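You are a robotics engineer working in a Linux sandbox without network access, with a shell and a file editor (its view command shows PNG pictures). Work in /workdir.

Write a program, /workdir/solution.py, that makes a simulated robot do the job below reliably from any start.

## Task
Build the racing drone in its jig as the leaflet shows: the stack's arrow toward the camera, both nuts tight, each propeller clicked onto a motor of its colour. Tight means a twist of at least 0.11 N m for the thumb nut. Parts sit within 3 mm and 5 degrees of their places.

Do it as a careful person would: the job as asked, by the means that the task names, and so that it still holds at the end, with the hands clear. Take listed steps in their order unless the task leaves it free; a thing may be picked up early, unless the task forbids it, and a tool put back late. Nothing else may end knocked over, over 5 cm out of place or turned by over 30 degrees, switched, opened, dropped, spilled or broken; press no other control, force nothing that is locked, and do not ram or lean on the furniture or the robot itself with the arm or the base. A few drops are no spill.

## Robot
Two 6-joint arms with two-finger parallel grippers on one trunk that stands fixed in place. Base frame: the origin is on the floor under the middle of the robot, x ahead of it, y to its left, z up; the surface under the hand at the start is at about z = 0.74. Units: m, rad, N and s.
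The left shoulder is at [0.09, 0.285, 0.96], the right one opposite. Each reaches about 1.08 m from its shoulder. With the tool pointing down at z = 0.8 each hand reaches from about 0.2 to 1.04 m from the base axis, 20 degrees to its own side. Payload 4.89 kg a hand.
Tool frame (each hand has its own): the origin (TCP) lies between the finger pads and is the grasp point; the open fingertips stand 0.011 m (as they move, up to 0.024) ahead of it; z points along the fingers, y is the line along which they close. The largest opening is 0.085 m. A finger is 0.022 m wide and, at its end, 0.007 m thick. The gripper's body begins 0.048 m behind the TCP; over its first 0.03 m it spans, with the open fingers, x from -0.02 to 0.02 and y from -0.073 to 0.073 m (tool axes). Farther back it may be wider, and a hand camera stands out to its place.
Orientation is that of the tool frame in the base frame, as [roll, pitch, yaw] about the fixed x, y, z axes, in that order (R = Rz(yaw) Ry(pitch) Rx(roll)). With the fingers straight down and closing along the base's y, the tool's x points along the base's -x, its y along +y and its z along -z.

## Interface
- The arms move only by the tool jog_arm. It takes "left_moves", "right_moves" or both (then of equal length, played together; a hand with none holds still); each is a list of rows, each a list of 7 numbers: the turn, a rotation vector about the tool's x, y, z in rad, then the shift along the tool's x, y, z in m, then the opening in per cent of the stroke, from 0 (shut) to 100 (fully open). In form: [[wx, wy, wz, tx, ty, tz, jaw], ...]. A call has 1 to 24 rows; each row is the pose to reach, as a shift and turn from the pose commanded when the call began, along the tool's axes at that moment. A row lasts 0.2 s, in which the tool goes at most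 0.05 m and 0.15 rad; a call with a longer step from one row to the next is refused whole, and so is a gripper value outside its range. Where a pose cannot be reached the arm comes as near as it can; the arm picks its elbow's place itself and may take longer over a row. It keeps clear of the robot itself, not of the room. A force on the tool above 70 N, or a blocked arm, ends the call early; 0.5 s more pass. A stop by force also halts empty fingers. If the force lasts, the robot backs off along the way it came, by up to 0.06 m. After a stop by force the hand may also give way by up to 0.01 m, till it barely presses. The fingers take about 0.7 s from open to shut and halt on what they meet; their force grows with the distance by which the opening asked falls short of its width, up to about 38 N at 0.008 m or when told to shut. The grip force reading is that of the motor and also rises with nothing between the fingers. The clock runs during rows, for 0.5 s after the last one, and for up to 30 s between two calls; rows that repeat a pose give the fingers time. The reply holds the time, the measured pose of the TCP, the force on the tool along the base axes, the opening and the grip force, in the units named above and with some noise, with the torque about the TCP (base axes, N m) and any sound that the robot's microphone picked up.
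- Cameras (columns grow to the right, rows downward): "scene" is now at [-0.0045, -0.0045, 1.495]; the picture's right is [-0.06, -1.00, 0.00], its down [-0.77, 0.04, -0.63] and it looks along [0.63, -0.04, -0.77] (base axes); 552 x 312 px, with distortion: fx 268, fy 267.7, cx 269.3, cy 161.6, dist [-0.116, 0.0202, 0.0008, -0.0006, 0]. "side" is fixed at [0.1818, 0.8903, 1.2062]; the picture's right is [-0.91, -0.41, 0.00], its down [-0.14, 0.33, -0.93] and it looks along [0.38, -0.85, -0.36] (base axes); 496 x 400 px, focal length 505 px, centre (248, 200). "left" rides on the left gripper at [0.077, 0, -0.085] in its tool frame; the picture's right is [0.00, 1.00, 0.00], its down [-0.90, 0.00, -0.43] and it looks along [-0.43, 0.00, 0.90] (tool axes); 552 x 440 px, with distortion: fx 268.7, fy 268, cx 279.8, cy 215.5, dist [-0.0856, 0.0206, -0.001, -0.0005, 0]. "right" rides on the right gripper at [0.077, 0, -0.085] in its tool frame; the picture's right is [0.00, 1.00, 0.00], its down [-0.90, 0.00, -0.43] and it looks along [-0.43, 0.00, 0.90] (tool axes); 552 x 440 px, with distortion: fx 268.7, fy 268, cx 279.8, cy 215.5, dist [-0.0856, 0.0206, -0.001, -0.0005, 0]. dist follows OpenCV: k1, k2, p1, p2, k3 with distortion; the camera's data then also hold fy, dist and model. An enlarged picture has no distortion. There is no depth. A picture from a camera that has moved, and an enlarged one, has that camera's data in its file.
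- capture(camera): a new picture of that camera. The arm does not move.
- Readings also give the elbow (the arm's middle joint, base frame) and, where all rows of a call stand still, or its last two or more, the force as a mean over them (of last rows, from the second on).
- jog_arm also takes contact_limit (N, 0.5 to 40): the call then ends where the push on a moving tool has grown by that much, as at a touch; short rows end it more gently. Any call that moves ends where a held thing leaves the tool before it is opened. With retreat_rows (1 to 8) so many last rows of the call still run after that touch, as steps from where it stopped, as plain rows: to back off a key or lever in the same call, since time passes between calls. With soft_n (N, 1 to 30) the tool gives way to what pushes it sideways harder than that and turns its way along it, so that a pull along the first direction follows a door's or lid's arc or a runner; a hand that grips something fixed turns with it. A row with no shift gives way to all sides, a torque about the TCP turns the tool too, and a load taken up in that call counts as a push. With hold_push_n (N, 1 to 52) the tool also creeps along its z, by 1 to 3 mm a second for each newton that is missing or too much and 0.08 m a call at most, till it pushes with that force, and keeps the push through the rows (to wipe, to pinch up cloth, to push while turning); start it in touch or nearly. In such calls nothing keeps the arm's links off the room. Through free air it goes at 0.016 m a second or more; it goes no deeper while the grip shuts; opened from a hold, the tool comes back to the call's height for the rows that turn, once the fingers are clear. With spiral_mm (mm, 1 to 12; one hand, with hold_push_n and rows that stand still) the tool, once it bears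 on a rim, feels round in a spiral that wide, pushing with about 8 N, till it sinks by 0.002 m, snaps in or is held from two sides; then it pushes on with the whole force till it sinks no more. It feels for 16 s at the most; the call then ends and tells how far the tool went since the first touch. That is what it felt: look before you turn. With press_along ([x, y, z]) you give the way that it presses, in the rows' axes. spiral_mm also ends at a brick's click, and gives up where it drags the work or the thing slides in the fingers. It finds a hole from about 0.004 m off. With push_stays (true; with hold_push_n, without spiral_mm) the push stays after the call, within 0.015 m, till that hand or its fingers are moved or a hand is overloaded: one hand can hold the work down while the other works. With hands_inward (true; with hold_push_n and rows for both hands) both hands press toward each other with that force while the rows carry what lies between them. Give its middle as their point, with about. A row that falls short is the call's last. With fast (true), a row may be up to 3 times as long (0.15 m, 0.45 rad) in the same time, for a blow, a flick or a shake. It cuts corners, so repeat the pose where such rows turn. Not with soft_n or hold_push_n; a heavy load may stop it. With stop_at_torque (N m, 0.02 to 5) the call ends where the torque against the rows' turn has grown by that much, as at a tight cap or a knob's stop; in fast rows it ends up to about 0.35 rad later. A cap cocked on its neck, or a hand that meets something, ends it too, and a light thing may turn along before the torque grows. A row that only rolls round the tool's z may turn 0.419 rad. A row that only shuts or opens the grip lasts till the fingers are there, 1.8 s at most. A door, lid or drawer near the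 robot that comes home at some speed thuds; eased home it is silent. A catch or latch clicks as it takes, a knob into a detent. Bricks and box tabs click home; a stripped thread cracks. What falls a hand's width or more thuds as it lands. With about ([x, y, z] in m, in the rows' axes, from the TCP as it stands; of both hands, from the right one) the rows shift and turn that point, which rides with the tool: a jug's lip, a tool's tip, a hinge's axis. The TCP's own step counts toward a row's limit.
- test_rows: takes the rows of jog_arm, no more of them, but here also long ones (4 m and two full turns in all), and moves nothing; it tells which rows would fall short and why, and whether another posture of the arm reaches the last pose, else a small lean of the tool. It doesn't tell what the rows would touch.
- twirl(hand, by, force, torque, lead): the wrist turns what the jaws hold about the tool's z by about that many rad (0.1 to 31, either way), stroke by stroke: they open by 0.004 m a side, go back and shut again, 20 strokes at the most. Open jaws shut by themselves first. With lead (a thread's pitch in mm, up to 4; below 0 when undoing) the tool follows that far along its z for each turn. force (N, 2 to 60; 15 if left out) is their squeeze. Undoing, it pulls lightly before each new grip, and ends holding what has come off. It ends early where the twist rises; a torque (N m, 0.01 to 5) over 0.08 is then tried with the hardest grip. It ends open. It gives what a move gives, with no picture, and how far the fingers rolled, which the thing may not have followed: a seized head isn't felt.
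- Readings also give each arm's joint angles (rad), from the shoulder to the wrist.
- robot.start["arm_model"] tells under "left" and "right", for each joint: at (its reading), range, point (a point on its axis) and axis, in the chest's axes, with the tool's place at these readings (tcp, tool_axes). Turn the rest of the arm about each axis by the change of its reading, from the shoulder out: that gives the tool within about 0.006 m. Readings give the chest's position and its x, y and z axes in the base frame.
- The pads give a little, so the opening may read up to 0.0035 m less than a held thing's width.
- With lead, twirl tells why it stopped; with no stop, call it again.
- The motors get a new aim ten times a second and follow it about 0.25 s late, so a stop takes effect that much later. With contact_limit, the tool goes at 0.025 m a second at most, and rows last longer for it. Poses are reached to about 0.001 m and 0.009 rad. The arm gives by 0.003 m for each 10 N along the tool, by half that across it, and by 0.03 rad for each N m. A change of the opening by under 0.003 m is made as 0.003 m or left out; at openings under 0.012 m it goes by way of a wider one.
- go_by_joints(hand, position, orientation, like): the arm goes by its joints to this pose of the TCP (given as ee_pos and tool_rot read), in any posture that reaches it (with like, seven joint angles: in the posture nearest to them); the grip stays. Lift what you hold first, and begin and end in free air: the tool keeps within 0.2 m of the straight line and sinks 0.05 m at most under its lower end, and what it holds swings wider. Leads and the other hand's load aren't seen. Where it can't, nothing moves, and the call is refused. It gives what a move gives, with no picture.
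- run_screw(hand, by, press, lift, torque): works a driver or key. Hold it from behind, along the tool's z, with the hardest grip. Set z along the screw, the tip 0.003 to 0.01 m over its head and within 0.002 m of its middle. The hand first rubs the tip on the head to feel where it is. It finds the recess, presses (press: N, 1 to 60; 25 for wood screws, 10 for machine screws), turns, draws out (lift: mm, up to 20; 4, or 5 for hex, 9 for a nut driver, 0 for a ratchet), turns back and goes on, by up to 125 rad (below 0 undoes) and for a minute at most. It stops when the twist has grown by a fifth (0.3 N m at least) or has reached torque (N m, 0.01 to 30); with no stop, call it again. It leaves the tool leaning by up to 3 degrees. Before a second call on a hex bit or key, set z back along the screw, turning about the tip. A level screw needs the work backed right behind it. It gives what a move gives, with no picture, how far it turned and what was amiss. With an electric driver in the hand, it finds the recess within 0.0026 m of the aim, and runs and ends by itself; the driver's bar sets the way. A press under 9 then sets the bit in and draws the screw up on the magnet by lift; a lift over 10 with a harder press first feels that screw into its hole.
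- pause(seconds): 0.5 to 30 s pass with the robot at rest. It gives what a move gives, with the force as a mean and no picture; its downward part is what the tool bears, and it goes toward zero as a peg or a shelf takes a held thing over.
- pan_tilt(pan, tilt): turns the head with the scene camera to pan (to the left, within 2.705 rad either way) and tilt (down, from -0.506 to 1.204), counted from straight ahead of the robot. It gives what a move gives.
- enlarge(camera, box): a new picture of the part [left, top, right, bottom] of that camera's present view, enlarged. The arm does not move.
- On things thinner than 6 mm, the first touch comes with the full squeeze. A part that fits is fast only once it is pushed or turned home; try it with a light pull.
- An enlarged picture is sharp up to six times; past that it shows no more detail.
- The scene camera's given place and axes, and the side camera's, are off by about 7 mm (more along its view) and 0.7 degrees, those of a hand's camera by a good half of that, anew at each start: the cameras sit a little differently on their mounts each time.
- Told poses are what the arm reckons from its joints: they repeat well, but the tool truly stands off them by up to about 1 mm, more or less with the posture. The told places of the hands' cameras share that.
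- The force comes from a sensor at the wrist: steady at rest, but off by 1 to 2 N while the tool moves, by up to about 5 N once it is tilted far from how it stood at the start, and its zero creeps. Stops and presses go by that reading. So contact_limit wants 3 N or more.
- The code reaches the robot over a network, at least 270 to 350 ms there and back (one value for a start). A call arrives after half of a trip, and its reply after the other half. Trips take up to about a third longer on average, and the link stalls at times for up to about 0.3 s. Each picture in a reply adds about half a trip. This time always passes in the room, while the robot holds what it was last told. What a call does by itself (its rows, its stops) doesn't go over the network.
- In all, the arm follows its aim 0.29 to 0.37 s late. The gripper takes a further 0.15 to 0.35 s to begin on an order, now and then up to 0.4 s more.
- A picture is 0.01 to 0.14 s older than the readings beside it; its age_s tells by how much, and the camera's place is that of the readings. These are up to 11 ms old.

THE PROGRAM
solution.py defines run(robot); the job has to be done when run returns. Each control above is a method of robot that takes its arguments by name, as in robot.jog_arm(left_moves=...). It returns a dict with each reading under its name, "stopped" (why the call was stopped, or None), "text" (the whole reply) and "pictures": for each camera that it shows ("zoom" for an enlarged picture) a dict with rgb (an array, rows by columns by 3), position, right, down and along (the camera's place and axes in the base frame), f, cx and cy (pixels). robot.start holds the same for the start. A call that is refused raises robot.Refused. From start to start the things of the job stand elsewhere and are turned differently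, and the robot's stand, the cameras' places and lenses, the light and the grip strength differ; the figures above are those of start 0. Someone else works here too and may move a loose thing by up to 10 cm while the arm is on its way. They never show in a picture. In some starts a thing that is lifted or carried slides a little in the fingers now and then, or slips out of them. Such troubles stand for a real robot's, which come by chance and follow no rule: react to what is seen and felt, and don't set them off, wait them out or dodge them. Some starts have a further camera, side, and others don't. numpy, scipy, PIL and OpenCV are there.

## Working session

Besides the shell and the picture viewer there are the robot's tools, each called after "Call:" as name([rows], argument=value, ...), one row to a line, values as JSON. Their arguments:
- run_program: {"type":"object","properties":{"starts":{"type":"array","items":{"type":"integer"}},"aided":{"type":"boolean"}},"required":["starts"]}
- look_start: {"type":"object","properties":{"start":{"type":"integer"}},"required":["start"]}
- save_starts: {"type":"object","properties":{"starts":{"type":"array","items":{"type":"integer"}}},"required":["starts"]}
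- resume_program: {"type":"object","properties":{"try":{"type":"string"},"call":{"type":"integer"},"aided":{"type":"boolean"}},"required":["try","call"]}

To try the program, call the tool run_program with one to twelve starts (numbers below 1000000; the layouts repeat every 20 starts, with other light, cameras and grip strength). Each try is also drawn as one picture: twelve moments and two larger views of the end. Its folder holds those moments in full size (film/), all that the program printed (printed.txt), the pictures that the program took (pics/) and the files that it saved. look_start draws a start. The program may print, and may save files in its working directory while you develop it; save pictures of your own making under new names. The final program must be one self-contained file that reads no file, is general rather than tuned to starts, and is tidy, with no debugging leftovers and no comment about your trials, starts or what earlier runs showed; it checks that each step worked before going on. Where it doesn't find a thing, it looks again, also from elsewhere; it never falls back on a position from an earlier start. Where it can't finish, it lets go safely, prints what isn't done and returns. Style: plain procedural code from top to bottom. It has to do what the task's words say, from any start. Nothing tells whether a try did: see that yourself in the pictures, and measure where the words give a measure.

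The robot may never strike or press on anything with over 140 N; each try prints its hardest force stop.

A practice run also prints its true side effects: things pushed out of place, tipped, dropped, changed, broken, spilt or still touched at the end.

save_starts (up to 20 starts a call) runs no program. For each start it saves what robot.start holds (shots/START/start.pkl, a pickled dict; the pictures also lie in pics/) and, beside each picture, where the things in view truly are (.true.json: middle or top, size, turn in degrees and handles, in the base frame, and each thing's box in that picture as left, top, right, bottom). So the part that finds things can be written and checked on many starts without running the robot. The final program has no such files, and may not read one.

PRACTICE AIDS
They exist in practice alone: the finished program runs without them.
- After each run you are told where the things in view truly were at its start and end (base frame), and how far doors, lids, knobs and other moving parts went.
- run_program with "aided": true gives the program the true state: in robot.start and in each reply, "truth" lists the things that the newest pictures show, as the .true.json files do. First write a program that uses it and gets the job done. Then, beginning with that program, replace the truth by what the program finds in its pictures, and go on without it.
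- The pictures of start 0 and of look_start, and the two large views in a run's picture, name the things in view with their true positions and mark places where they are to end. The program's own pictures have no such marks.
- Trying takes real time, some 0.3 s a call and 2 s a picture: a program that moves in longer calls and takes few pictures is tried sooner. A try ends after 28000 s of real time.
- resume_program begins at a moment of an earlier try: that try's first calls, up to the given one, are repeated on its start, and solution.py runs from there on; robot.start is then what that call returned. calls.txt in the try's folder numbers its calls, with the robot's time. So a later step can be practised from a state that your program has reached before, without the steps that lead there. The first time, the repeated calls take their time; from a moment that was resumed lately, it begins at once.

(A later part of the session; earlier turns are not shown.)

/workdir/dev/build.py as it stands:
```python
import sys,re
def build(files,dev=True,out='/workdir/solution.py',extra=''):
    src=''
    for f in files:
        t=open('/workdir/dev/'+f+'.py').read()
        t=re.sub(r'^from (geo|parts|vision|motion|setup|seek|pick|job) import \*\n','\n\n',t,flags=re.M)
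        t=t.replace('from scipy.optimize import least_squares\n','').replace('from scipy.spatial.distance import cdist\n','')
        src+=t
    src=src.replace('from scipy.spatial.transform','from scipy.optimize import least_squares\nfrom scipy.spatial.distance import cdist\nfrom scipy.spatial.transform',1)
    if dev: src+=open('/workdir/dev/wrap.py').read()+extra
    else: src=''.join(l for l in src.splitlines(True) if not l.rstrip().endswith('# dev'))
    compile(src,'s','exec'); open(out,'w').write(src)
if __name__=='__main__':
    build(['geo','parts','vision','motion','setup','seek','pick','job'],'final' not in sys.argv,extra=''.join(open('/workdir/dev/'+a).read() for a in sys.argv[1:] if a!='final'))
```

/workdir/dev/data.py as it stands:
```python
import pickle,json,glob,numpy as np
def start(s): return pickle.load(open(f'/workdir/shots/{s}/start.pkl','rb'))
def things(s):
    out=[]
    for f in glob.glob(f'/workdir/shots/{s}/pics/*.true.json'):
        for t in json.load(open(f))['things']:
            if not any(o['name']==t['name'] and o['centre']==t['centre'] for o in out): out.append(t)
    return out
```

```bash
cd /workdir/dev; cat vision.py; cat t9.py; cat x_reach.py; cat lg.sh; ls ../runs | tail -30; nproc; free -g
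```

```text
from parts import *
# ---------------------------------------------------------------- finding things

HUES = {"red": (2, 16, 0.35), "blue": (213, 25, 0.35), "green": (130, 50, 0.2), "purple": (280, 35, 0.25),
        "orange": (24, 10, 0.55), "gold": (42, 12, 0.55), "wood": (38, 16, 0.2)}
YAWS = np.radians(np.arange(0, 360, 6))


def ramp(x, low, high):
    return np.clip((x - low) / (high - low), 0, 1)


def colour_map(view, colour):
    """How well each pixel shows this colour, from 0 to 1."""
    if colour.startswith("not "):
        return 1 - colour_map(view, colour[4:])
    if "hsv" not in view:
        image = cv2.GaussianBlur(view["rgb"].astype(np.float32), (0, 0), 0.6) + 1
        high, low = image.max(2), image.min(2)
        greyness = (high - low) / high + (high < 0.8 * np.median(high))
        white = np.median(image[greyness <= np.percentile(greyness, 30)], axis=0)
        gain = white.mean() / white
        view["hsv"] = cv2.split(cv2.cvtColor(image * np.where(image > 250, gain.max(), gain), cv2.COLOR_RGB2HSV))
        small = cv2.resize(np.minimum(view["hsv"][2], 255).astype(np.uint8), None, fx=0.25, fy=0.25)
        view["ground"] = cv2.resize(cv2.medianBlur(small, 31), high.shape[::-1]) + np.float32(1)
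    hue, saturation, value = view["hsv"]
    if colour == "dark":
        return ramp(value / np.maximum(view["ground"], 0.7 * np.median(view["ground"])), 0.8, 0.5) * ramp(saturation, 0.6, 0.4)
    if colour == "white":
        return ramp(value / view["ground"], 1.0, 1.15) * ramp(saturation, 0.3, 0.15)
    centre, width, least = HUES[colour]
    return (ramp(np.abs((hue - centre + 180) % 360 - 180), 1.3 * width, 0.7 * width)
            * ramp(saturation, least - 0.1, least + 0.1) * ramp(value * saturation, 8, 20))


def colour_score(model, T, view):
    """How well the model's spots show their colours at this pose."""
    means = [cv2.remap(colour_map(view, colour), project(view, apply(T, points))[None].astype(np.float32), None,
                       cv2.INTER_LINEAR).mean() for colour, points in model["spots"]]
    return np.prod(np.add(means, 0.05) / 1.05) ** (1 / len(means))


def candidates(model, view, level, area, yaws=YAWS, cell=2 * MM, least=0.45):
    """Level poses within area (x0, x1, y0, y1) at which the model's spots show their colours, best first."""
    rim = int(max(np.linalg.norm(points[:, :2], axis=1).max() for _, points in model["spots"]) / cell) + 2
    xs, ys = [np.arange(low - rim * cell, high + rim * cell, cell) for low, high in (area[:2], area[2:])]
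    grid = np.stack(np.meshgrid(xs, ys, 0.0, indexing="ij"), -1)[:, :, 0]
    nx, ny = len(xs) - 2 * rim, len(ys) - 2 * rim
    blur = max(0.3, 0.4 * cell * view["K"][0, 0] / (view["T"][2, 3] - level))
    plans = [cv2.remap(cv2.GaussianBlur(colour_map(view, colour), (0, 0), blur),
                       project(view, grid + (0, 0, level + points[0, 2])).astype(np.float32), None, cv2.INTER_LINEAR)
             for colour, points in model["spots"]]
    best, best_yaw = np.zeros((nx, ny), np.float32), np.zeros((nx, ny))
    for yaw in yaws:
        score = 1
        for plan, (_, points) in zip(plans, model["spots"]):
            steps = np.round(apply(turn(z=yaw), points)[:, :2] / cell).astype(int) + rim
            score = score * (sum(plan[i:i + nx, j:j + ny] for i, j in steps) / len(steps) + 0.05) / 1.05
        best_yaw[score > best] = yaw
        best = np.maximum(best, score)
    best **= 1 / len(plans)
    found = []
    while len(found) < 6 and best.max() > least:
        i, j = np.unravel_index(best.argmax(), best.shape)
        found.append(flat(xs[i + rim], ys[j + rim], level, best_yaw[i, j]))
        cv2.circle(best, (int(j), int(i)), 10, 0, -1)
    return found


def find(model, view, level, area, yaws=YAWS, cell=2 * MM):
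    """The model's likely level poses in one view, as (score, pose) pairs; scores run from 0 to 1."""
    found = []
    for T in candidates(model, view, level, area, yaws, cell):
        if len(visible_edges(model, T, view)[0]) >= 0.6 * len(visible_edges(model, T, {**view, "blockers": []})[0]):
            T = search(model, turned(T, (-0.1, -0.05, 0, 0.05, 0.1)), [view], 3 * cell, cell / 2)[0]
            T, share = refine(model, T, [view], (1e-3, 1e-3, 0.1, 0.01, 0.01, 0.002), (1.5, 1))
            found.append((np.sqrt(share * colour_score(model, T, view)), T))
    return sorted(found, key=lambda item: -item[0])


def measure(model, starts, views, reach, slack, blockers=()):
    """The best fit to be had near any of these poses: the pose and the share of its edges that were found."""
    near = search(model, starts, views, reach, max(reach / 6, 0.5 * MM), blockers, keep=4)
    return max((refine(model, T, views, slack, blockers=blockers) for T in [starts[0]] + near), key=lambda fit: fit[1])
# kinematic smoke test of the whole job with perfect vision
from data import *
import numpy as np, sys, time, inspect, subprocess
import build as B
B.build(['geo','parts','vision','motion','setup','seek','pick','job'],False,'/tmp/sol_final.py')
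G={}; exec(open('/tmp/sol_final.py').read(),G); globals().update({k:v for k,v in G.items() if not k.startswith('__')})
np.set_printoptions(precision=3,suppress=True,linewidth=170)
KIND={'red motor arm':'red arm','blue motor arm':'blue arm','flight stack':'stack','flight camera':'camera','thumb nut':'nut','red racing propeller':'red propeller','blue racing propeller':'blue propeller','mid plate':'mid plate','top plate':'top plate'}
class R:
    class Refused(Exception): pass
    def reply(s,text='',stopped=None):
        d={'stopped':stopped,'text':text}
        for n in ('left','right'):
            d[n+'_ee_pos']=s.P[n][:3,3]; d[n+'_tool_rot']=Rotation.from_matrix(s.P[n][:3,:3]).as_euler('xyz'); d[n+'_opening']=s.O[n]; d[n+'_ft_force']=[0,0,0]
        return d
    def twirl(s,hand,**k): return s.reply('','rose to the torque asked for')
    def jog_arm(s,**k):
        n='left' if 'left_moves' in k else 'right'; rows=k[n+'_moves']; P0=s.P[n]; last=P0; h=s.w['hands'][n]
        st=[f.function for f in inspect.stack()[1:7]]
        s.t+=0.2*len(rows)+0.9; s.calls+=1
        for r in rows:
            T=P0@twist(r[:6]); d=untwist(inv(last)@T); assert np.linalg.norm(d[:3])<=0.15 and np.linalg.norm(d[3:])<=0.05,(st,d); last=T
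            if 'travel' in st:
                c=clearance(apply(T,moving_points(h)),obstacles(s.w)+[table_top(s.w)])
                if c<s.worst[0]: s.worst=(c,st[st.index('travel')+1],h['held'] and h['held']['kind'])
            assert abs(wrist_angle(h,T))<3.1,st
        s.P[n]=last
        if not h['held']: s.O[n]=rows[-1][6]/100*STROKE
        if 'take' in st and rows[-1][6]==0: s.O[n]=[f for f in inspect.stack() if f.function=='take'][0].frame.f_locals['plan']['width']-0.001
        if 'press' in st and 'contact_limit' in k: return s.reply('','touch')
        return s.reply('click' if 'hold_push_n' in k else '')
def mk(s):
    r=R(); r.start=start(s); r.t=0; r.calls=0; r.worst=(1,)
    world = {"hands": {name: new_hand(r, name) for name in ("left", "right")},'parts':[],'stands':[]}
    r.w=world; r.P={n:h['pose'] for n,h in world['hands'].items()}; r.O={n:0.085 for n in r.P}
    find_bench(world,r)
    J=world['jig']; x=round((J[0,3]+0.005-0.027)/0.05)*0.05+0.027; y=round((J[1,3]-0.015)/0.05)*0.05+0.015
    if s==4: x=0.527
    world['leaflet']=shift(x-J[0,3],y-J[1,3])@world['leaflet']; world['jig']=shift(x,y,0.752)
    world['parts']=[{"kind": "bottom plate", 'sort':'base',"model": BOTTOM, "T": world["jig"], "placed": True}]
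    for t in things(s):
        if t['name'] not in KIND: continue
        k=KIND[t['name']]; yaw=np.radians(t['yaw']); z=t['foot_top_z'][0]
        if k=='mid plate': T=flat(*t['centre'][:2],t['centre'][2]-0.0145,yaw+np.pi/2)@shift(0.003)
        elif k=='top plate': T=flat(*t['centre'][:2],z,yaw+np.pi/2)
        elif k=='stack': T=flat(*t['centre'][:2],z,yaw+np.pi/2)
        elif k=='camera': T=flat(*t['centre'][:2],z,yaw+np.pi/2)@shift(0.0047)
        elif 'arm' in k: T=flat(*t['centre'][:2],z,yaw)@shift(-0.0765)
        else: T=flat(*t['centre'][:2],z,yaw)
        world['parts'].append(new_part(k,T))
        if k in STAND_HEIGHTS: world['stands'].append(outline(world['parts'][-1],T))
    return r,world
G['look']=lambda world,hand,*a,**k:{'tool':hand['pose']}
G['track']=G['locate']=G['measure_anchors']=lambda *a,**k:True
G['measure']=lambda m,starts,*a,**k:(starts[0],1.0)
def _seek(w,p): p['sure']=True
G['seek']=_seek
G['print']=lambda *a:None
out=[]
_take=G['take']
def take2(w,h,p,plan):
    out.append(f"{p['kind'][:3]}:{h['name'][0]}{plan['cost']:.0f}"+(f"g{plan['gap']*1e3:.0f}" if plan['gap']<0.004 else '')+(f"L{np.degrees(tilt_of(plan['lie'])):.0f}" if 'lie' in plan else '')); return _take(w,h,p,plan)
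G['take']=take2
_pa=G['put_aside']
def pa(w,h,*a):
    p=h['held']; _pa(w,h,*a); p['T']=shift(z=0.74-outline(p,p['T'])[:,2].min())@p['T']
    out.append(f"aside{apply(inv(w['jig']),middle_of(p))[:2]}c{1e3*clearance(outline(p,p['T']),obstacles(w,p)):.0f}")
G['put_aside']=pa
if __name__=='__main__':
  fall=sys.argv[1]=='f'
  for s in map(int,sys.argv[2:]):
    r,world=mk(s); out.clear(); t0=time.time()
    if fall:
        rng=np.random.default_rng(s)
        for p in world['parts'][1:]:
            if p['lies'] and rng.random()<0.6:
                p['T']=p['T']@lies_of(p)[1+rng.integers(len(p['lies']))]; p['T']=shift(z=0.74-outline(p,p['T'])[:,2].min())@p['T']
    try: G['build'](world)
    except Unfinished as e: out.append(str(e))
    print(s,' '.join(out),'cpu',round(time.time()-t0),'sim',round(r.t),r.calls,'worst',round(r.worst[0]*1e3),r.worst[1:])
_P_=[(1, 'prop', 0.299, -0.222, 0.782, 1.885), (1, 'nut', 0.293, 0.304, 0.769, 0.0), (5, 'ght stack', 0.321, 0.164, 0.765, 0.0), (7, 'arm', 0.321, 0.207, 0.765, -1.833), (7, 'prop', 0.329, -0.295, 0.782, 1.518), (9, 'ht camera', 0.333, 0.142, 0.765, -0.698), (9, 'prop', 0.301, -0.277, 0.782, 1.693), (9, 'nut', 0.335, 0.213, 0.769, 0.0), (12, 'prop', 0.315, -0.354, 0.782, 2.182), (13, 'mid plate', 0.264, -0.16, 0.765, -1.047), (13, 'prop', 0.282, -0.418, 0.782, 1.257), (13, 'prop', 0.322, -0.434, 0.782, 1.222), (13, 'nut', 0.236, -0.297, 0.769, 0.0), (14, 'prop', 0.299, -0.275, 0.782, 1.361), (14, 'nut', 0.299, -0.381, 0.769, 0.0), (17, 'prop', 0.293, -0.189, 0.782, 1.728), (17, 'prop', 0.336, -0.185, 0.782, 1.693), (19, 'arm', 0.249, 0.257, 0.765, 1.257), (19, 'ht camera', 0.329, 0.218, 0.765, 1.047), (19, 'prop', 0.319, -0.299, 0.782, 2.269)]

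def _run(robot):
    world = {"hands": {name: new_hand(robot, name) for name in ("left", "right")}, "parts": [], "stands": []}
    find_bench(world, robot)
    for h in world["hands"].values(): park(world, h)
    for s,k,x,y,z,yaw in _P_:
        o=[]
        for name, hand in world["hands"].items():
            t=name[0].upper()+':'
            for d in (range(0,360,30) if k=='nut' else (0,180)):
                T=tool_pose(x,y,z,yaw+np.radians(d))
                if abs(wrist_angle(hand,T))>WRIST_RANGE: t+='w'; continue
                poses=through(hand,[at_height(T,0.84)])[::-3][::-1]+[at_height(T,0.81),T]
                rows = [[*map(float, untwist(inv(hand["aim"]) @ T)), 30.0] for T in poses]
                r = robot.test_rows(**{name + "_moves": rows})
                f=r.get(name+" hand would fall short")
                if not f: t+='+'
                else:
                    last=str(len(rows)) in str(f).split('(')[0].replace(',',' ').split()
                    t+='-' if last else '~'
            o.append(t)
        print(s,k,x,y,round(np.degrees(yaw)),*o)
    print(repr(r))
#!/bin/bash
# lg.sh run from to
awk -v a=${2:-0} -v b=${3:-99999} '{ if (match($0,/\[[0-9]+/)) n=substr($0,RSTART+1,RLENGTH-1)+0; if (n>=a && n<=b) print }' /workdir/runs/$1/trace.txt | grep -v "force on the tool changed\|jog_arm: stops so far: [0-9]*, the hardest at [0-9]* N$" | sed 's/  */ /g; s/; the commanded pose is now the measured one//' | cut -c1-${4:-160}
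002_start8
003_start8
004_start0
005_start16
006_start16
007_start13
007_start2
007_start8
008_start0
008_start5
008_start6
009_start0
009_start13
009_start15
009_start2
009_start5
009_start8
010_start13
011_start13
2
               total        used        free      shared  buff/cache   available
Mem:               3           0           3           0           0           3
Swap:              0           0           0
```

```bash
cd /workdir/dev; ls ../runs/*009* -d; ./lg.sh $(basename $(ls -d ../runs/009*13* | head -1)) 1 400 170 | head -220
```

```text
../runs/009_start0
../runs/009_start13
../runs/009_start15
../runs/009_start2
../runs/009_start5
../runs/009_start8
[3 8s] jig right 0.51 0.91 [ 0.0011 0.0001 0.005 0.428 -0.1367 0.7444]
[6 16s] jig right 0.59 0.89 [-0.0054 0.0015 0.006 0.4252 -0.1349 0.7447]
[8 22s] jig right 0.65 0.89 [-0.0004 0.0009 0.0063 0.4278 -0.1316 0.7459]
[8 22s] fix [ -1.12 -3.39 2.43 -0.06 1.2 -6.57 426.81 -135.39 751.17 1.92] rms 0.48
[15 36s] jig left 0.73 0.95 [-0.0014 -0.0041 0.008 0.4223 -0.1354 0.7567]
[18 45s] jig left 0.61 0.96 [ 0.0037 0.0067 0.0082 0.4304 -0.1362 0.7566]
[20 50s] jig left 0.83 0.9 [-0.005 0.0047 0.0081 0.4266 -0.1288 0.7549]
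[20 50s] fix [ 1.31 3.88 4.85 -4.76 0.26 4.76 426.45 -134.46 752.47 5.74] rms 0.43
[24 58s] seen red arm [[0.448, 0.158], [0.277, 0.016]] [0.85, 0.85, 0.87, 0.88, 0.92]
[24 58s] seen blue arm [[0.263, 0.199], [0.378, 0.02]] [0.66, 0.69, 0.74, 0.86, 0.93]
[24 58s] seen mid plate [[0.267, -0.163]] [0.34, 0.49, 0.54, 0.61, 0.66]
[24 58s] seen stack [[0.504, 0.07]] [0.44, 0.68, 0.71, 0.87, 0.91]
[24 58s] seen camera [[0.588, 0.163]] [0.5, 0.55, 0.55, 0.68, 0.89]
[24 58s] seen top plate [[0.594, -0.413]] [0.63, 0.67, 0.68, 0.7, 0.97]
[24 58s] seen nut [[0.481, -0.296], [0.236, -0.298]] [0.92, 0.93, 0.95, 0.96, 0.97]
[24 58s] seen red propeller [[0.322, -0.435], [0.281, -0.419]] [0.77, 0.94, 0.96, 0.97, 0.98]
[24 58s] seen blue propeller [[0.405, -0.467], [0.365, -0.45]] [0.94, 0.95, 0.96, 0.98, 0.99]
[29 85s] locate mid plate [0.23, 0.74, 0.74, 0.74] [ 0.0617 -0.1111 -1.0493 0.2672 -0.1626 0.7458]
[29 85s] take mid plate right cost 2.1 gap 0.0035 [ 0. -0. 3.142 -0.005 0. 0.019] [ 0.2624 -0.1582 0.7647]
[33 100s] in hand [0.71, 0.88, 0.88] 0.88 [9.2 3.7 1.2 0. 0. 1.1] open 0.0581
[34 103s] aside mid plate 0.022 [ 0.002 0.012 2.091 0.506 -0.53 0.759]
[41 123s] track blue arm 0.85 0.75 [0.0002 0.0001 0.3891 0.2633 0.1987 0.7405]
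[41 123s] take blue arm left cost 0.5 gap 0.005 [ 0. -0. 0. 0.085 0. 0.025] [0.3419 0.2309 0.7658]
[45 131s] in hand [0.91, 0.87, 0.91] 0.91 [ 0.3 -1.4 3.8 -0.3 -0.4 0. ] open 0.0122
[48 140s] in hand [0.87, 0.87, 0.9] 0.87 [-1.8 0.5 0.5 -0. -0.1 0. ] open 0.0122
[49 140s] anchor bottom plate 0.96 [ 0.3 0.2 0.1 -0. 0.2 -0.2]
[50 144s] RESYNC [-0.1 -0.9 -0.1 -1.7 -1.3 -0.8] [-0.1 -0.1 0.7]
[52 146s] in hand [0.9, 0.92, 0.91] 0.9 [-2.4 0.1 -0.7 -0. 0. 0. ] open 0.0122
[52 146s] miss [[0.01, 0.71, -0.07], [0.0, 0.71, -0.06]] tilt 0.004
[53 148s] miss [[-0.39, -0.29, -0.27], [-0.4, -0.29, -0.26]] tilt 0.004
[54 149s] miss [[-0.05, -0.35, 0.07], [-0.06, -0.34, -0.01]] tilt 0.006
[55 151s] miss [[0.89, 0.32, 0.53], [0.88, 0.33, 0.54]] tilt 0.005
[57 156s] lowered to 0.7 [-0.5 -0.6 0.9] open 0.0122
[63 162s] anchor bottom plate 0.75 [ 1.2 -0.3 0.6 -0.9 0.4 -0.2]
[63 162s] seated? blue arm 0.87 [[0.2, -0.1, -0.5], [0.1, -0.0, -0.3]] [-0.012 -0.011 -0.003]
[63 162s] done: blue arm
[65 167s] track red arm 0.92 0.89 [-0.0002 -0.0003 -1.5964 0.4463 0.1582 0.7405]
[65 167s] take red arm left cost 0.1 gap 0.005 [ 0. -0. 0. 0.085 0. 0.025] [0.4441 0.0732 0.7658]
[69 174s] in hand [0.9, 0.91, 0.93] 0.9 [-2. -2.7 8.4 -0.1 -0.8 0. ] open 0.0122
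[72 181s] in hand [0.91, 0.92, 0.93] 0.91 [-0. 0.3 -1.8 -0. 0.1 0. ] open 0.0122
[73 181s] anchor bottom plate 0.92 [-0.3 0.4 -0.8 0.2 -0.5 0.2]
[76 186s] in hand [0.93, 0.94, 0.95] 0.93 [-0.1 -0.5 -0.1 0. -0. -0.1] open 0.0122
[76 186s] miss [[0.27, 0.56, 0.27], [0.21, 0.51, 0.23]] tilt 0.003
[77 189s] miss [[0.27, 0.56, 0.37], [0.21, 0.51, 0.33]] tilt 0.003
[78 190s] miss [[-0.46, -1.05, -0.68], [-0.38, -0.97, -0.62]] tilt 0.006
[79 191s] miss [[0.27, 0.56, 0.37], [0.21, 0.51, 0.33]] tilt 0.003
[81 196s] lowered to 0.8 [ 0. -0.8 0.9] open 0.0122
[87 203s] anchor bottom plate 0.68 [-0.7 -0.7 2.9 0.3 -0.3 0. ]
[87 203s] seated? red arm 0.85 [[-0.3, 0.3, -0.1], [-0.4, 0.2, -0.1]] [-0.008 0. -0.007]
[87 203s] done: red arm
[89 210s] track blue arm 0.82 0.74 [ 0.0005 -0.0008 1.8691 0.377 0.0204 0.7405]
[89 210s] take blue arm left cost 0.7 gap 0.005 [ 0. -0. 0. 0.085 0. 0.025] [0.352 0.1017 0.7659]
[93 217s] in hand [0.83, 0.85, 0.86] 0.83 [-1.7 -1.3 3.7 -0.8 -0.5 0. ] open 0.0122
[95] jog_arm: stopped in row 7 (left hand): the held thing left the tool
[95 222s] SLIPPED blue arm [ 0.4358 -0.0085 0.8035] 0.0
[101 230s] locate blue arm [0.83, 0.83, 0.83, 0.83] [-0.104 0.0796 1.3684 0.394 -0.0555 0.7572]
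[103 256s] track blue arm 0.91 0.86 [-0.1037 0.0791 1.3693 0.3942 -0.0552 0.7572]
[103 256s] take blue arm left cost 0.6 gap 0.005 [ 0. -0. 0. 0.085 0. 0.025] [0.411 0.0306 0.7724]
[107 263s] in hand [0.92, 0.84, 0.93] 0.92 [ 1.6 -5. 0.9 -0.8 -0.2 -0.1] open 0.0122
[110 269s] in hand [0.95, 0.96, 0.96] 0.95 [-1.4 0.7 -1.1 -0. 0.1 0.1] open 0.0122
[111 269s] anchor bottom plate 0.97 [-0.2 0. -3. 0.6 0.2 -0.1]
[114 275s] in hand [0.96, 0.97, 0.98] 0.96 [ 0.5 1.9 1.8 -0. -0.2 0.2] open 0.0122
[114 275s] miss [[0.44, -0.47, -0.04], [0.37, -0.4, -0.13]] tilt 0.005
[115 277s] miss [[-0.78, 0.19, 0.27], [-0.73, 0.14, 0.32]] tilt 0.005
[116 278s] miss [[0.32, -0.01, 0.37], [0.37, -0.06, 0.42]] tilt 0.005
[117 280s] miss [[-0.43, -0.19, -0.55], [-0.49, -0.13, -0.58]] tilt 0.008
[119 285s] lowered to 1.3 [ 0.1 -0.6 1.4] open 0.0122
[120 288s] wiggled [ 0.4877 -0.0733 0.7808] [ 0.3 -1.7 3.2]
[122 291s] lowered to 1.0 [0.4 0. 1.3] open 0.0122
[128 297s] anchor bottom plate 0.91 [0.3 0.3 0.8 0.5 0.1 0.1]
[128 297s] seated? blue arm 0.83 [[-0.0, 0.2, 0.6], [-0.0, 0.2, 0.5]] [-0.002 0.004 -0. ]
[128 297s] done: blue arm
[130 303s] track red arm 0.93 0.94 [ 0.0001 -0. 1.7154 0.2784 0.0144 0.7405]
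[130 303s] take red arm left cost 1.6 gap 0.005 [ 0. -0. 3.142 0.085 0. 0.025] [0.2662 0.0985 0.7658]
[134 311s] in hand [0.95, 0.87, 0.95] 0.95 [ 2.6 -6. 3.4 0.6 -0.2 0. ] open 0.0122
[137 319s] in hand [0.9, 0.92, 0.9] 0.9 [-0.9 0.2 -0.2 0. 0. 0.1] open 0.0122
[138 319s] anchor bottom plate 0.98 [-0.3 0.1 -0.9 -0.9 0.1 -0.1]
[141 326s] in hand [0.88, 0.89, 0.88] 0.88 [ 1.9 0.9 2.3 -0. -0.2 0.1] open 0.0122
[141 326s] miss [[0.26, 0.09, 0.28], [0.2, 0.04, 0.28]] tilt 0.0
[142 331s] lowered to 0.6 [-0.5 -0.3 -0.5] open 0.0122
[148 338s] anchor bottom plate 0.69 [-0.5 1.5 7.3 0.2 0.1 0.8]
[148 338s] seated? red arm 0.73 [[-0.1, -0.5, 0.5], [-0.1, -0.4, 0.5]] [ 0.009 0.003 -0.003]
[148 338s] done: red arm
[155 352s] locate mid plate [0.89, 0.89, 0.9] [ 0.073 0.0878 -1.0268 0.5095 -0.5338 0.7465]
[159 361s] locate mid plate [0.87, 0.87, 0.87] [ 0.0768 0.0883 -1.0281 0.5094 -0.5337 0.7468]
[159 361s] take mid plate right cost 0.2 gap 0.005 [ 0. -0. 0. 0. 0. 0.016] [ 0.51 -0.5353 0.7625]
[163 372s] in hand [0.81, 0.83, 0.83] 0.81 [-6.7 4.7 4. 0.2 -0.1 0. ] open 0.0581
[166 381s] in hand [0.87, 0.87, 0.87] 0.87 [-0.5 0.7 -0.4 0. 0. 0. ] open 0.0581
[167 381s] anchor bottom plate 0.77 [-1.4 0.8 -3. -0.1 -1.8 -1.8]
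[170 387s] in hand [0.87, 0.87, 0.87] 0.87 [ 0.1 -0.6 0. 0. 0. -0.1] open 0.0581
[170 387s] miss [[1.13, 0.13, -0.08], [1.14, -0.22, -0.22]] tilt 0.002
[171 389s] miss [[0.33, 0.53, -0.18], [0.34, 0.18, -0.32]] tilt 0.002
[172 391s] miss [[0.04, -0.75, -0.18], [0.03, -0.37, -0.32]] tilt 0.003
[173 392s] miss [[0.2, 0.01, 0.16], [0.19, 0.39, 0.34]] tilt 0.008
[175 397s] lowered to 28.9 [0.5 1.2 0.8] open 0.0581
[176 400s] wiggled [ 0.4259 -0.136 0.8011] [ 1.2 -0.3 0.3]
[178 406s] lowered to 0.1 [-0.3 0.3 1. ] open 0.0581
[184 413s] anchor bottom plate 0.82 [-0. -0.3 -8.1 0.2 -0.2 -0.2]
[184 413s] seated? mid plate 0.8 [[-0.2, -0.6, 0.0], [-0.2, -0.2, 0.1]] [-0.001 -0.001 0.005]
[184 413s] done: mid plate
[187 422s] track stack 0.95 0.9 [-0.0001 0. 1.1002 0.5043 0.0718 0.7405]
[187 422s] take stack left cost 0.4 gap 0.005 [ 0. -0. 0. 0. 0. 0.024] [0.5043 0.0718 0.7646]
[191 430s] in hand [0.98, 0.99, 0.99] 0.98 [ 1.1 -8.1 7.6 0. -0. 0. ] open 0.0391
[194 436s] in hand [0.99, 0.99, 0.99] 0.99 [ 1.1 -0.7 0.5 -0. -0. 0.1] open 0.0388
[195 436s] anchor mid plate 0.88 [ 0. 0.8 2.3 -0.3 0.8 1.4]
[198 442s] in hand [0.99, 0.99, 1.0] 0.99 [ 0.4 0.1 -0. -0. 0. 0. ] open 0.0388
[198 442s] miss [[-1.72, 0.02, -0.21], [-1.53, -0.17, -0.34]] tilt 0.003
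[199 444s] miss [[0.42, -0.82, 0.49], [0.33, -0.73, 0.36]] tilt 0.003
[200 446s] miss [[0.74, 0.23, 0.48], [0.65, 0.32, 0.56]] tilt 0.006
[201 447s] miss [[-0.58, 0.93, 0.36], [-0.67, 1.01, 0.29]] tilt 0.003
[203 452s] lowered to 0.1 [ 0.6 -0.1 2. ] open 0.0388
[209 459s] anchor mid plate 0.92 [-0.2 -0.3 -3.5 0.2 -0.1 -0.1]
[209 459s] seated? stack 0.96 [[-0.2, -0.4, 0.5], [-0.4, -0.2, 0.6]] [ 0.001 -0.001 0.006]
[209 459s] done: stack
[211 464s] track camera 0.91 0.83 [ 0.0001 -0.0001 0.8816 0.5879 0.1633 0.7405]
[211 464s] take camera left cost 0.4 gap 0.005 [ 0. -0. 0. -0.003 0. 0.037] [0.586 0.161 0.7775]
[215 470s] in hand [0.94, 0.94, 0.96] 0.94 [ 0.5 -1.6 -0.5 -0.5 0. 0. ] open 0.022
[218 478s] in hand [0.95, 0.95, 0.95] 0.95 [ 0.5 -1.8 0.8 -0. -0. 0.1] open 0.022
[219 478s] anchor mid plate 0.83 [-0.3 -0.3 0.2 -0. 0.3 0.3]
[222 483s] in hand [0.47, 0.94, 0.94] 0.94 [ -0.7 -18. 3.1 0.4 -0. -2.2] open 0.022
[222 483s] miss [[-1.19, 0.07, -2.19], [-1.25, 0.11, -1.91]] tilt 0.014
[223 485s] miss [[0.63, -0.82, 0.06], [0.55, -0.76, -0.0]] tilt 0.008
[224 486s] miss [[-0.65, 0.64, -0.41], [-0.52, 0.54, -0.37]] tilt 0.005
[225 488s] miss [[0.55, 0.44, 0.79], [0.68, 0.34, 0.83]] tilt 0.005
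[227 492s] lowered to -0.4 [0.8 0.2 1.4] open 0.022
[233 499s] anchor mid plate 0.82 [-0.7 -0.1 4. -0.1 0.6 -0.3]
[233 499s] seated? camera 0.8 [[-0.4, -0.1, -0.2], [-0.3, -0.1, 0.4]] [ 0.01 -0.019 -0.002]
[233 499s] done: camera
[236 508s] track top plate 0.8 0.79 [ 0.0006 -0.0005 1.9201 0.5938 -0.4133 0.7524]
[236 508s] take top plate right cost 0.2 gap 0.005 [ 0. -0. 3.142 0. 0. 0.019] [ 0.5938 -0.4133 0.7713]
[240 516s] in hand [0.79, 0.77, 0.87] 0.79 [ 0.2 -10.5 4.3 1. 0.1 -0. ] open 0.0441
[243 522s] in hand [0.72, 0.69, 0.82] 0.72 [-0.7 7.2 -2.5 -0. -0.1 -0.6] open 0.0441
[244 522s] anchor mid plate 0.85 [-0.8 -0.1 -2.2 -0.2 -1.6 -1.1]
[244 522s] anchor bottom plate 0.66 [ 0. -0. -2.3 -0.2 -0.3 -1.1]
[247 528s] in hand [0.79, 0.79, 0.88] 0.79 [-0.3 0.2 0.3 -0. -0. -0. ] open 0.0441
[247 528s] miss [[1.77, -0.3, -0.58], [1.77, 0.33, -0.42]] tilt 0.002
[248 530s] miss [[-0.31, 0.52, 0.36], [-0.31, 0.25, 0.44]] tilt 0.001
[249 531s] miss [[-0.41, -0.47, 0.46], [-0.41, -0.56, 0.54]] tilt 0.001
[250 532s] miss [[0.79, 0.13, -0.74], [0.79, 0.04, -0.66]] tilt 0.001
[252 535s] lowered to 11.6 [ 0.1 1.6 -0.1] open 0.0441
[253 538s] wiggled [ 0.4271 -0.1363 0.8148] [0. 2.9 1.4]
[255 541s] lowered to 4.5 [-0.1 1.1 2.2] open 0.0441
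[256 544s] wiggled [ 0.4266 -0.1361 0.8092] [-0.7 0.7 0.6]
[258 547s] lowered to 1.5 [-0.3 1.2 -0.2] open 0.0441
[259 550s] wiggled [ 0.4274 -0.1361 0.8093] [-0.2 0.3 2.7]
[260 551s] RESYNC [-1.8 5.3 3.1 -2.1 -0.5 0.5] [-0.2 0. 0.6]
[261 553s] lowered to 1.6 [-0.9 0.8 0.2] open 0.0441
[264 557s] in hand [0.73, 0.73, 0.84] 0.73 [-1.3 0.7 -0.2 -0. 0. -0.1] open 0.0441
[265 557s] anchor mid plate 0.84 [-0.3 0. -1. 0.7 -0.1 -0.2]
[265 557s] anchor bottom plate 0.7 [ 0.1 -0. -0.3 0.1 0.4 -0.2]
[268 562s] in hand [0.81, 0.81, 0.86] 0.81 [-0.8 -0.1 -0.1 -0. 0. -0. ] open 0.0441
[268 562s] miss [[-0.63, -0.14, -0.09], [-0.63, -0.23, -0.14]] tilt 0.001
[269 565s] miss [[-0.53, -0.04, 0.01], [-0.53, -0.13, -0.04]] tilt 0.001
[270 566s] miss [[0.57, 0.76, -0.39], [0.57, 0.67, -0.44]] tilt 0.001
[271 567s] miss [[0.27, -0.44, 0.91], [0.27, -0.53, 0.86]] tilt 0.001
[273 572s] lowered to 4.7 [-0.4 0.9 0.7] open 0.0441
[274 575s] wiggled [ 0.4275 -0.1358 0.8092] [-0.3 1.5 0.8]
[276 578s] lowered to 1.6 [-0.3 1. 0.5] open 0.0441
[277 580s] wiggled [ 0.4275 -0.1358 0.8092] [0.4 1.5 3.4]
[279 583s] lowered to 1.6 [0. 1.9 0.5] open 0.0441
[280 586s] wiggled [ 0.4277 -0.1355 0.8092] [0.2 0.5 3. ]
[282 589s] lowered to 1.6 [-0.1 0.5 0.7] open 0.0441
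[285 593s] in hand [0.81, 0.85, 0.86] 0.81 [-0.3 -0.9 0.3 -0. -0. 0. ] open 0.0441
[286 593s] anchor mid plate 0.85 [-0.2 -0.5 -4.9 0.7 0.6 -0. ]
[286 593s] anchor bottom plate 0.67 [ 0. -0.1 -3.8 0.5 0.7 -0. ]
[287] jog_arm: stopped in row 4 (right hand): the held thing left the tool
[287 597s] SLIPPED top plate [ 0.4423 -0.1481 0.8306] 0.0118
[293 603s] locate top plate [0.43, 0.49, 0.54, 0.56] [-0.2416 -0.1882 -3.0666 0.4123 -0.1191 0.7497]
[297 614s] locate top plate [0.36, 0.37, 0.37, 0.39] [-0.1264 0.1397 -1.3165 0.5021 -0.1651 0.7513]
[301 626s] locate top plate [0.67, 0.83, 0.83, 0.83] [ 0.1448 0.0102 0.1711 0.4667 -0.1768 0.763 ]
[303 637s] track top plate 0.84 0.89 [ 0.1451 0.0107 0.173 0.4672 -0.1769 0.7631]
[303 637s] take top plate right cost 7.4 gap 0.002 [ 0. -0. 0. 0. 0. 0.019] [ 0.4676 -0.1796 0.7818]
[307 645s] in hand [0.85, 0.87, 0.89] 0.85 [-2.9 7.5 6.4 0.2 -0.1 0. ] open 0.0441
[310 650s] in hand [0.84, 0.85, 0.85] 0.84 [-1.8 3.9 -0.7 -0. 0. 0.2] open 0.0441
[311 650s] anchor mid plate 0.87 [-0.3 -0.7 2. 0. -0.1 0. ]
[311 650s] anchor bottom plate 0.71 [ 0.1 -0.1 2.6 -0.1 -0.3 0.1]
[314 655s] in hand [0.85, 0.85, 0.85] 0.85 [-2.3 -0. -0.4 -0. 0. -0. ] open 0.0441
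[314 655s] miss [[0.03, -0.19, 0.57], [0.03, -0.04, 0.46]] tilt 0.004
[315 660s] lowered to 1.3 [-0.4 0. 0.9] open 0.0441
[316 663s] wiggled [ 0.4266 -0.1353 0.8082] [ 0.6 -0.3 2.8]
[318 666s] lowered to 1.3 [ 0.9 0.3 -0.1] open 0.0441
[319 669s] wiggled [ 0.4265 -0.1356 0.8082] [ 1.2 -0.3 2.6]
[321 672s] lowered to 1.3 [-0.1 -0.3 0. ] open 0.0441
[322 675s] wiggled [ 0.4266 -0.1353 0.8082] [-0.2 -0.4 0. ]
[324 677s] lowered to 1.3 [-0.5 -0.7 -0.3] open 0.0441
[327 681s] in hand [0.84, 0.85, 0.84] 0.84 [-1.2 0.2 -0.7 -0. 0. 0.1] open 0.0441
[328 681s] anchor mid plate 0.86 [-0.3 -0.5 -1.9 0.5 -0.2 -0.1]
[328 681s] anchor bottom plate 0.72 [ 0. -0.1 -0.7 0.4 -0.5 -0.1]
[331 687s] in hand [0.85, 0.85, 0.86] 0.85 [-1.7 -0.8 -0.4 -0. -0. -0.1] open 0.0441
[331 687s] miss [[-0.11, 0.06, -0.53], [-0.11, 0.18, -0.43]] tilt 0.002
[332 692s] lowered to 1.5 [-0.1 0.2 -0.4] open 0.0441
[333 695s] wiggled [ 0.427 -0.1361 0.8083] [0.6 0.3 2.4]
[335 698s] lowered to 1.2 [ 0.4 0.1 -0.1] open 0.0441
[336 701s] wiggled [ 0.4265 -0.1362 0.808 ] [ 0.3 -0.7 0.2]
[338 703s] lowered to 1.2 [ 0.5 -0.5 -0.4] open 0.0441
[339 706s] wiggled [ 0.427 -0.136 0.8083] [ 1.4 -1.1 1.8]
[341 709s] lowered to 1.5 [ 0.7 -0.3 -0.7] open 0.0441
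[344 713s] in hand [0.81, 0.81, 0.81] 0.81 [-0.4 2. -0.4 -0. 0. 0.1] open 0.0441
[345 713s] anchor mid plate 0.85 [-0.3 -0.5 0.8 -0.1 -0. 0.1]
[345 713s] anchor bottom plate 0.8 [-0. -0.1 1.7 -0.2 0.1 0.1]
[348 718s] in hand [0.86, 0.88, 0.88] 0.86 [-0.8 -0.6 -0.2 -0. -0. -0. ] open 0.0441
[348 718s] miss [[-0.53, -0.34, -0.67], [-0.53, -0.4, -0.59]] tilt 0.003
[349 721s] miss [[-0.23, 0.78, 0.43], [-0.23, 0.88, 0.51]] tilt 0.003
[350 722s] miss [[0.37, -0.54, 0.43], [0.37, -0.6, 0.51]] tilt 0.003
[351 723s] miss [[-0.75, -0.25, -0.63], [-0.75, -0.14, -0.63]] tilt 0.001
[353 728s] lowered to 1.5 [-0.1 -0.2 0.6] open 0.0441
[354 731s] wiggled [ 0.4267 -0.1357 0.8083] [-0.1 -0.8 1.4]
[356 734s] lowered to 1.5 [-0.1 -0.6 0. ] open 0.0441
[357 737s] wiggled [ 0.4271 -0.1363 0.8081] [ 1.3 -0.2 2.9]
[359 740s] lowered to 1.4 [ 0.4 -0.1 -0.1] open 0.0441
[360 743s] wiggled [ 0.4275 -0.1357 0.8083] [0.4 0.5 0.9]
[362 745s] lowered to 1.5 [0.4 0.4 0.5] open 0.0441
[363 747s] aside top plate 0.023 [ 0.011 -0.012 -0.006 0.508 -0.534 0.76 ]
[373 768s] locate top plate [0.91, 0.91, 0.91] [ 0.0068 0.0047 3.1395 0.5085 -0.5342 0.7387]
[375 774s] track top plate 0.93 1.0 [ 0.0011 0.0001 3.1402 0.5087 -0.534 0.7387]
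[375 774s] take top plate right cost 0.2 gap 0.005 [ 0. -0. 3.142 0. 0. 0.023] [ 0.5087 -0.534 0.7616]
[378 782s] missed 0.0319
[379 784s] RESYNC [ 1.6 -2.7 2.2 -0.3 0.1 -4.9] [ 0.2 -0.2 1. ]
[380 786s] RESYNC [ 0. 0. -0. 0.5 0.5 4.9] [ 0.3 -0.1 1.3]
[386 793s] locate top plate [0.9, 0.9, 0.9] [ 0.0006 0.0052 -0.0034 0.5082 -0.5347 0.7387]
```

```bash
cd /workdir/dev; for s in 0 2 5 15; do echo == $s; grep -n "done:\|Not fin\|SLIP\|GONE\|missed\|heard" ../runs/009_start$s/trace.txt | cut -c1-170 | tail -32; done
```

```text
== 0
28:[45 110s] done: blue arm
40:[67 152s] done: red arm
58:[95 205s] done: blue arm
76:[121 249s] done: red arm
94:[151 320s] done: mid plate
108:[176 368s] done: stack
120:[197 406s] done: camera
139:[225 458s] done: top plate
163:[253 680s] done: nut
185:[278 890s] done: nut
200:[302]    jog_arm: heard: snap
215:[325]    jog_arm: heard: pop
290:[476 1233s] Not finished: the blue propeller does not stay on its seat. Still to fit: red propeller, red propeller, blue propeller, blue propeller.
== 2
28:[44 104s] done: blue arm
47:[81 182s] done: red arm
64:[108 229s] done: blue arm
79:[136 298s] done: red arm
93:[163 352s] SLIPPED mid plate [ 0.579  -0.1396  0.8051] 0.039
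108:[193 414s] done: mid plate
124:[218 460s] done: stack
137:[238 495s] done: camera
154:[263 540s] done: top plate
175:[286 744s] done: nut
200:[313 952s] done: nut
212:[336]    jog_arm: heard: snap
223:[351 1018s] SLIPPED blue propeller [ 0.5321 -0.22    0.8365] 0.0
232:[371]    jog_arm: heard: pop
240:[386 1072s] Not finished: the blue propeller has fallen over and can't be stood up. Still to fit: red propeller, red propeller, blue propeller, blue propeller.
== 5
28:[45 108s] done: blue arm
42:[70 156s] done: red arm
56:[94 196s] done: blue arm
72:[118 240s] done: red arm
93:[151 310s] done: mid plate
108:[176 356s] done: stack
123:[200 393s] done: camera
143:[228 445s] done: top plate
167:[255 651s] done: nut
191:[284 870s] done: nut
206:[309]    jog_arm: heard: snap
217:[324 939s] SLIPPED blue propeller [ 0.4336 -0.1715  0.8345] 0.0
228:[347]    jog_arm: heard: pop
289:[469 1165s] Not finished: the blue propeller does not stay on its seat. Still to fit: red propeller, red propeller, blue propeller, blue propeller.
== 15
35:[58 132s] done: blue arm
52:[85 178s] done: red arm
66:[107 215s] done: blue arm
86:[137 267s] done: red arm
104:[167 334s] done: mid plate
119:[190 378s] done: stack
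131:[211 411s] done: camera
145:[232 451s] done: top plate
170:[260 668s] done: nut
194:[287 875s] done: nut
209:[313]    jog_arm: heard: snap
222:[333]    jog_arm: heard: pop
289:[528 1324s] Not finished: the blue propeller was not found. Still to fit: red propeller, red propeller, blue propeller, blue propeller.
```

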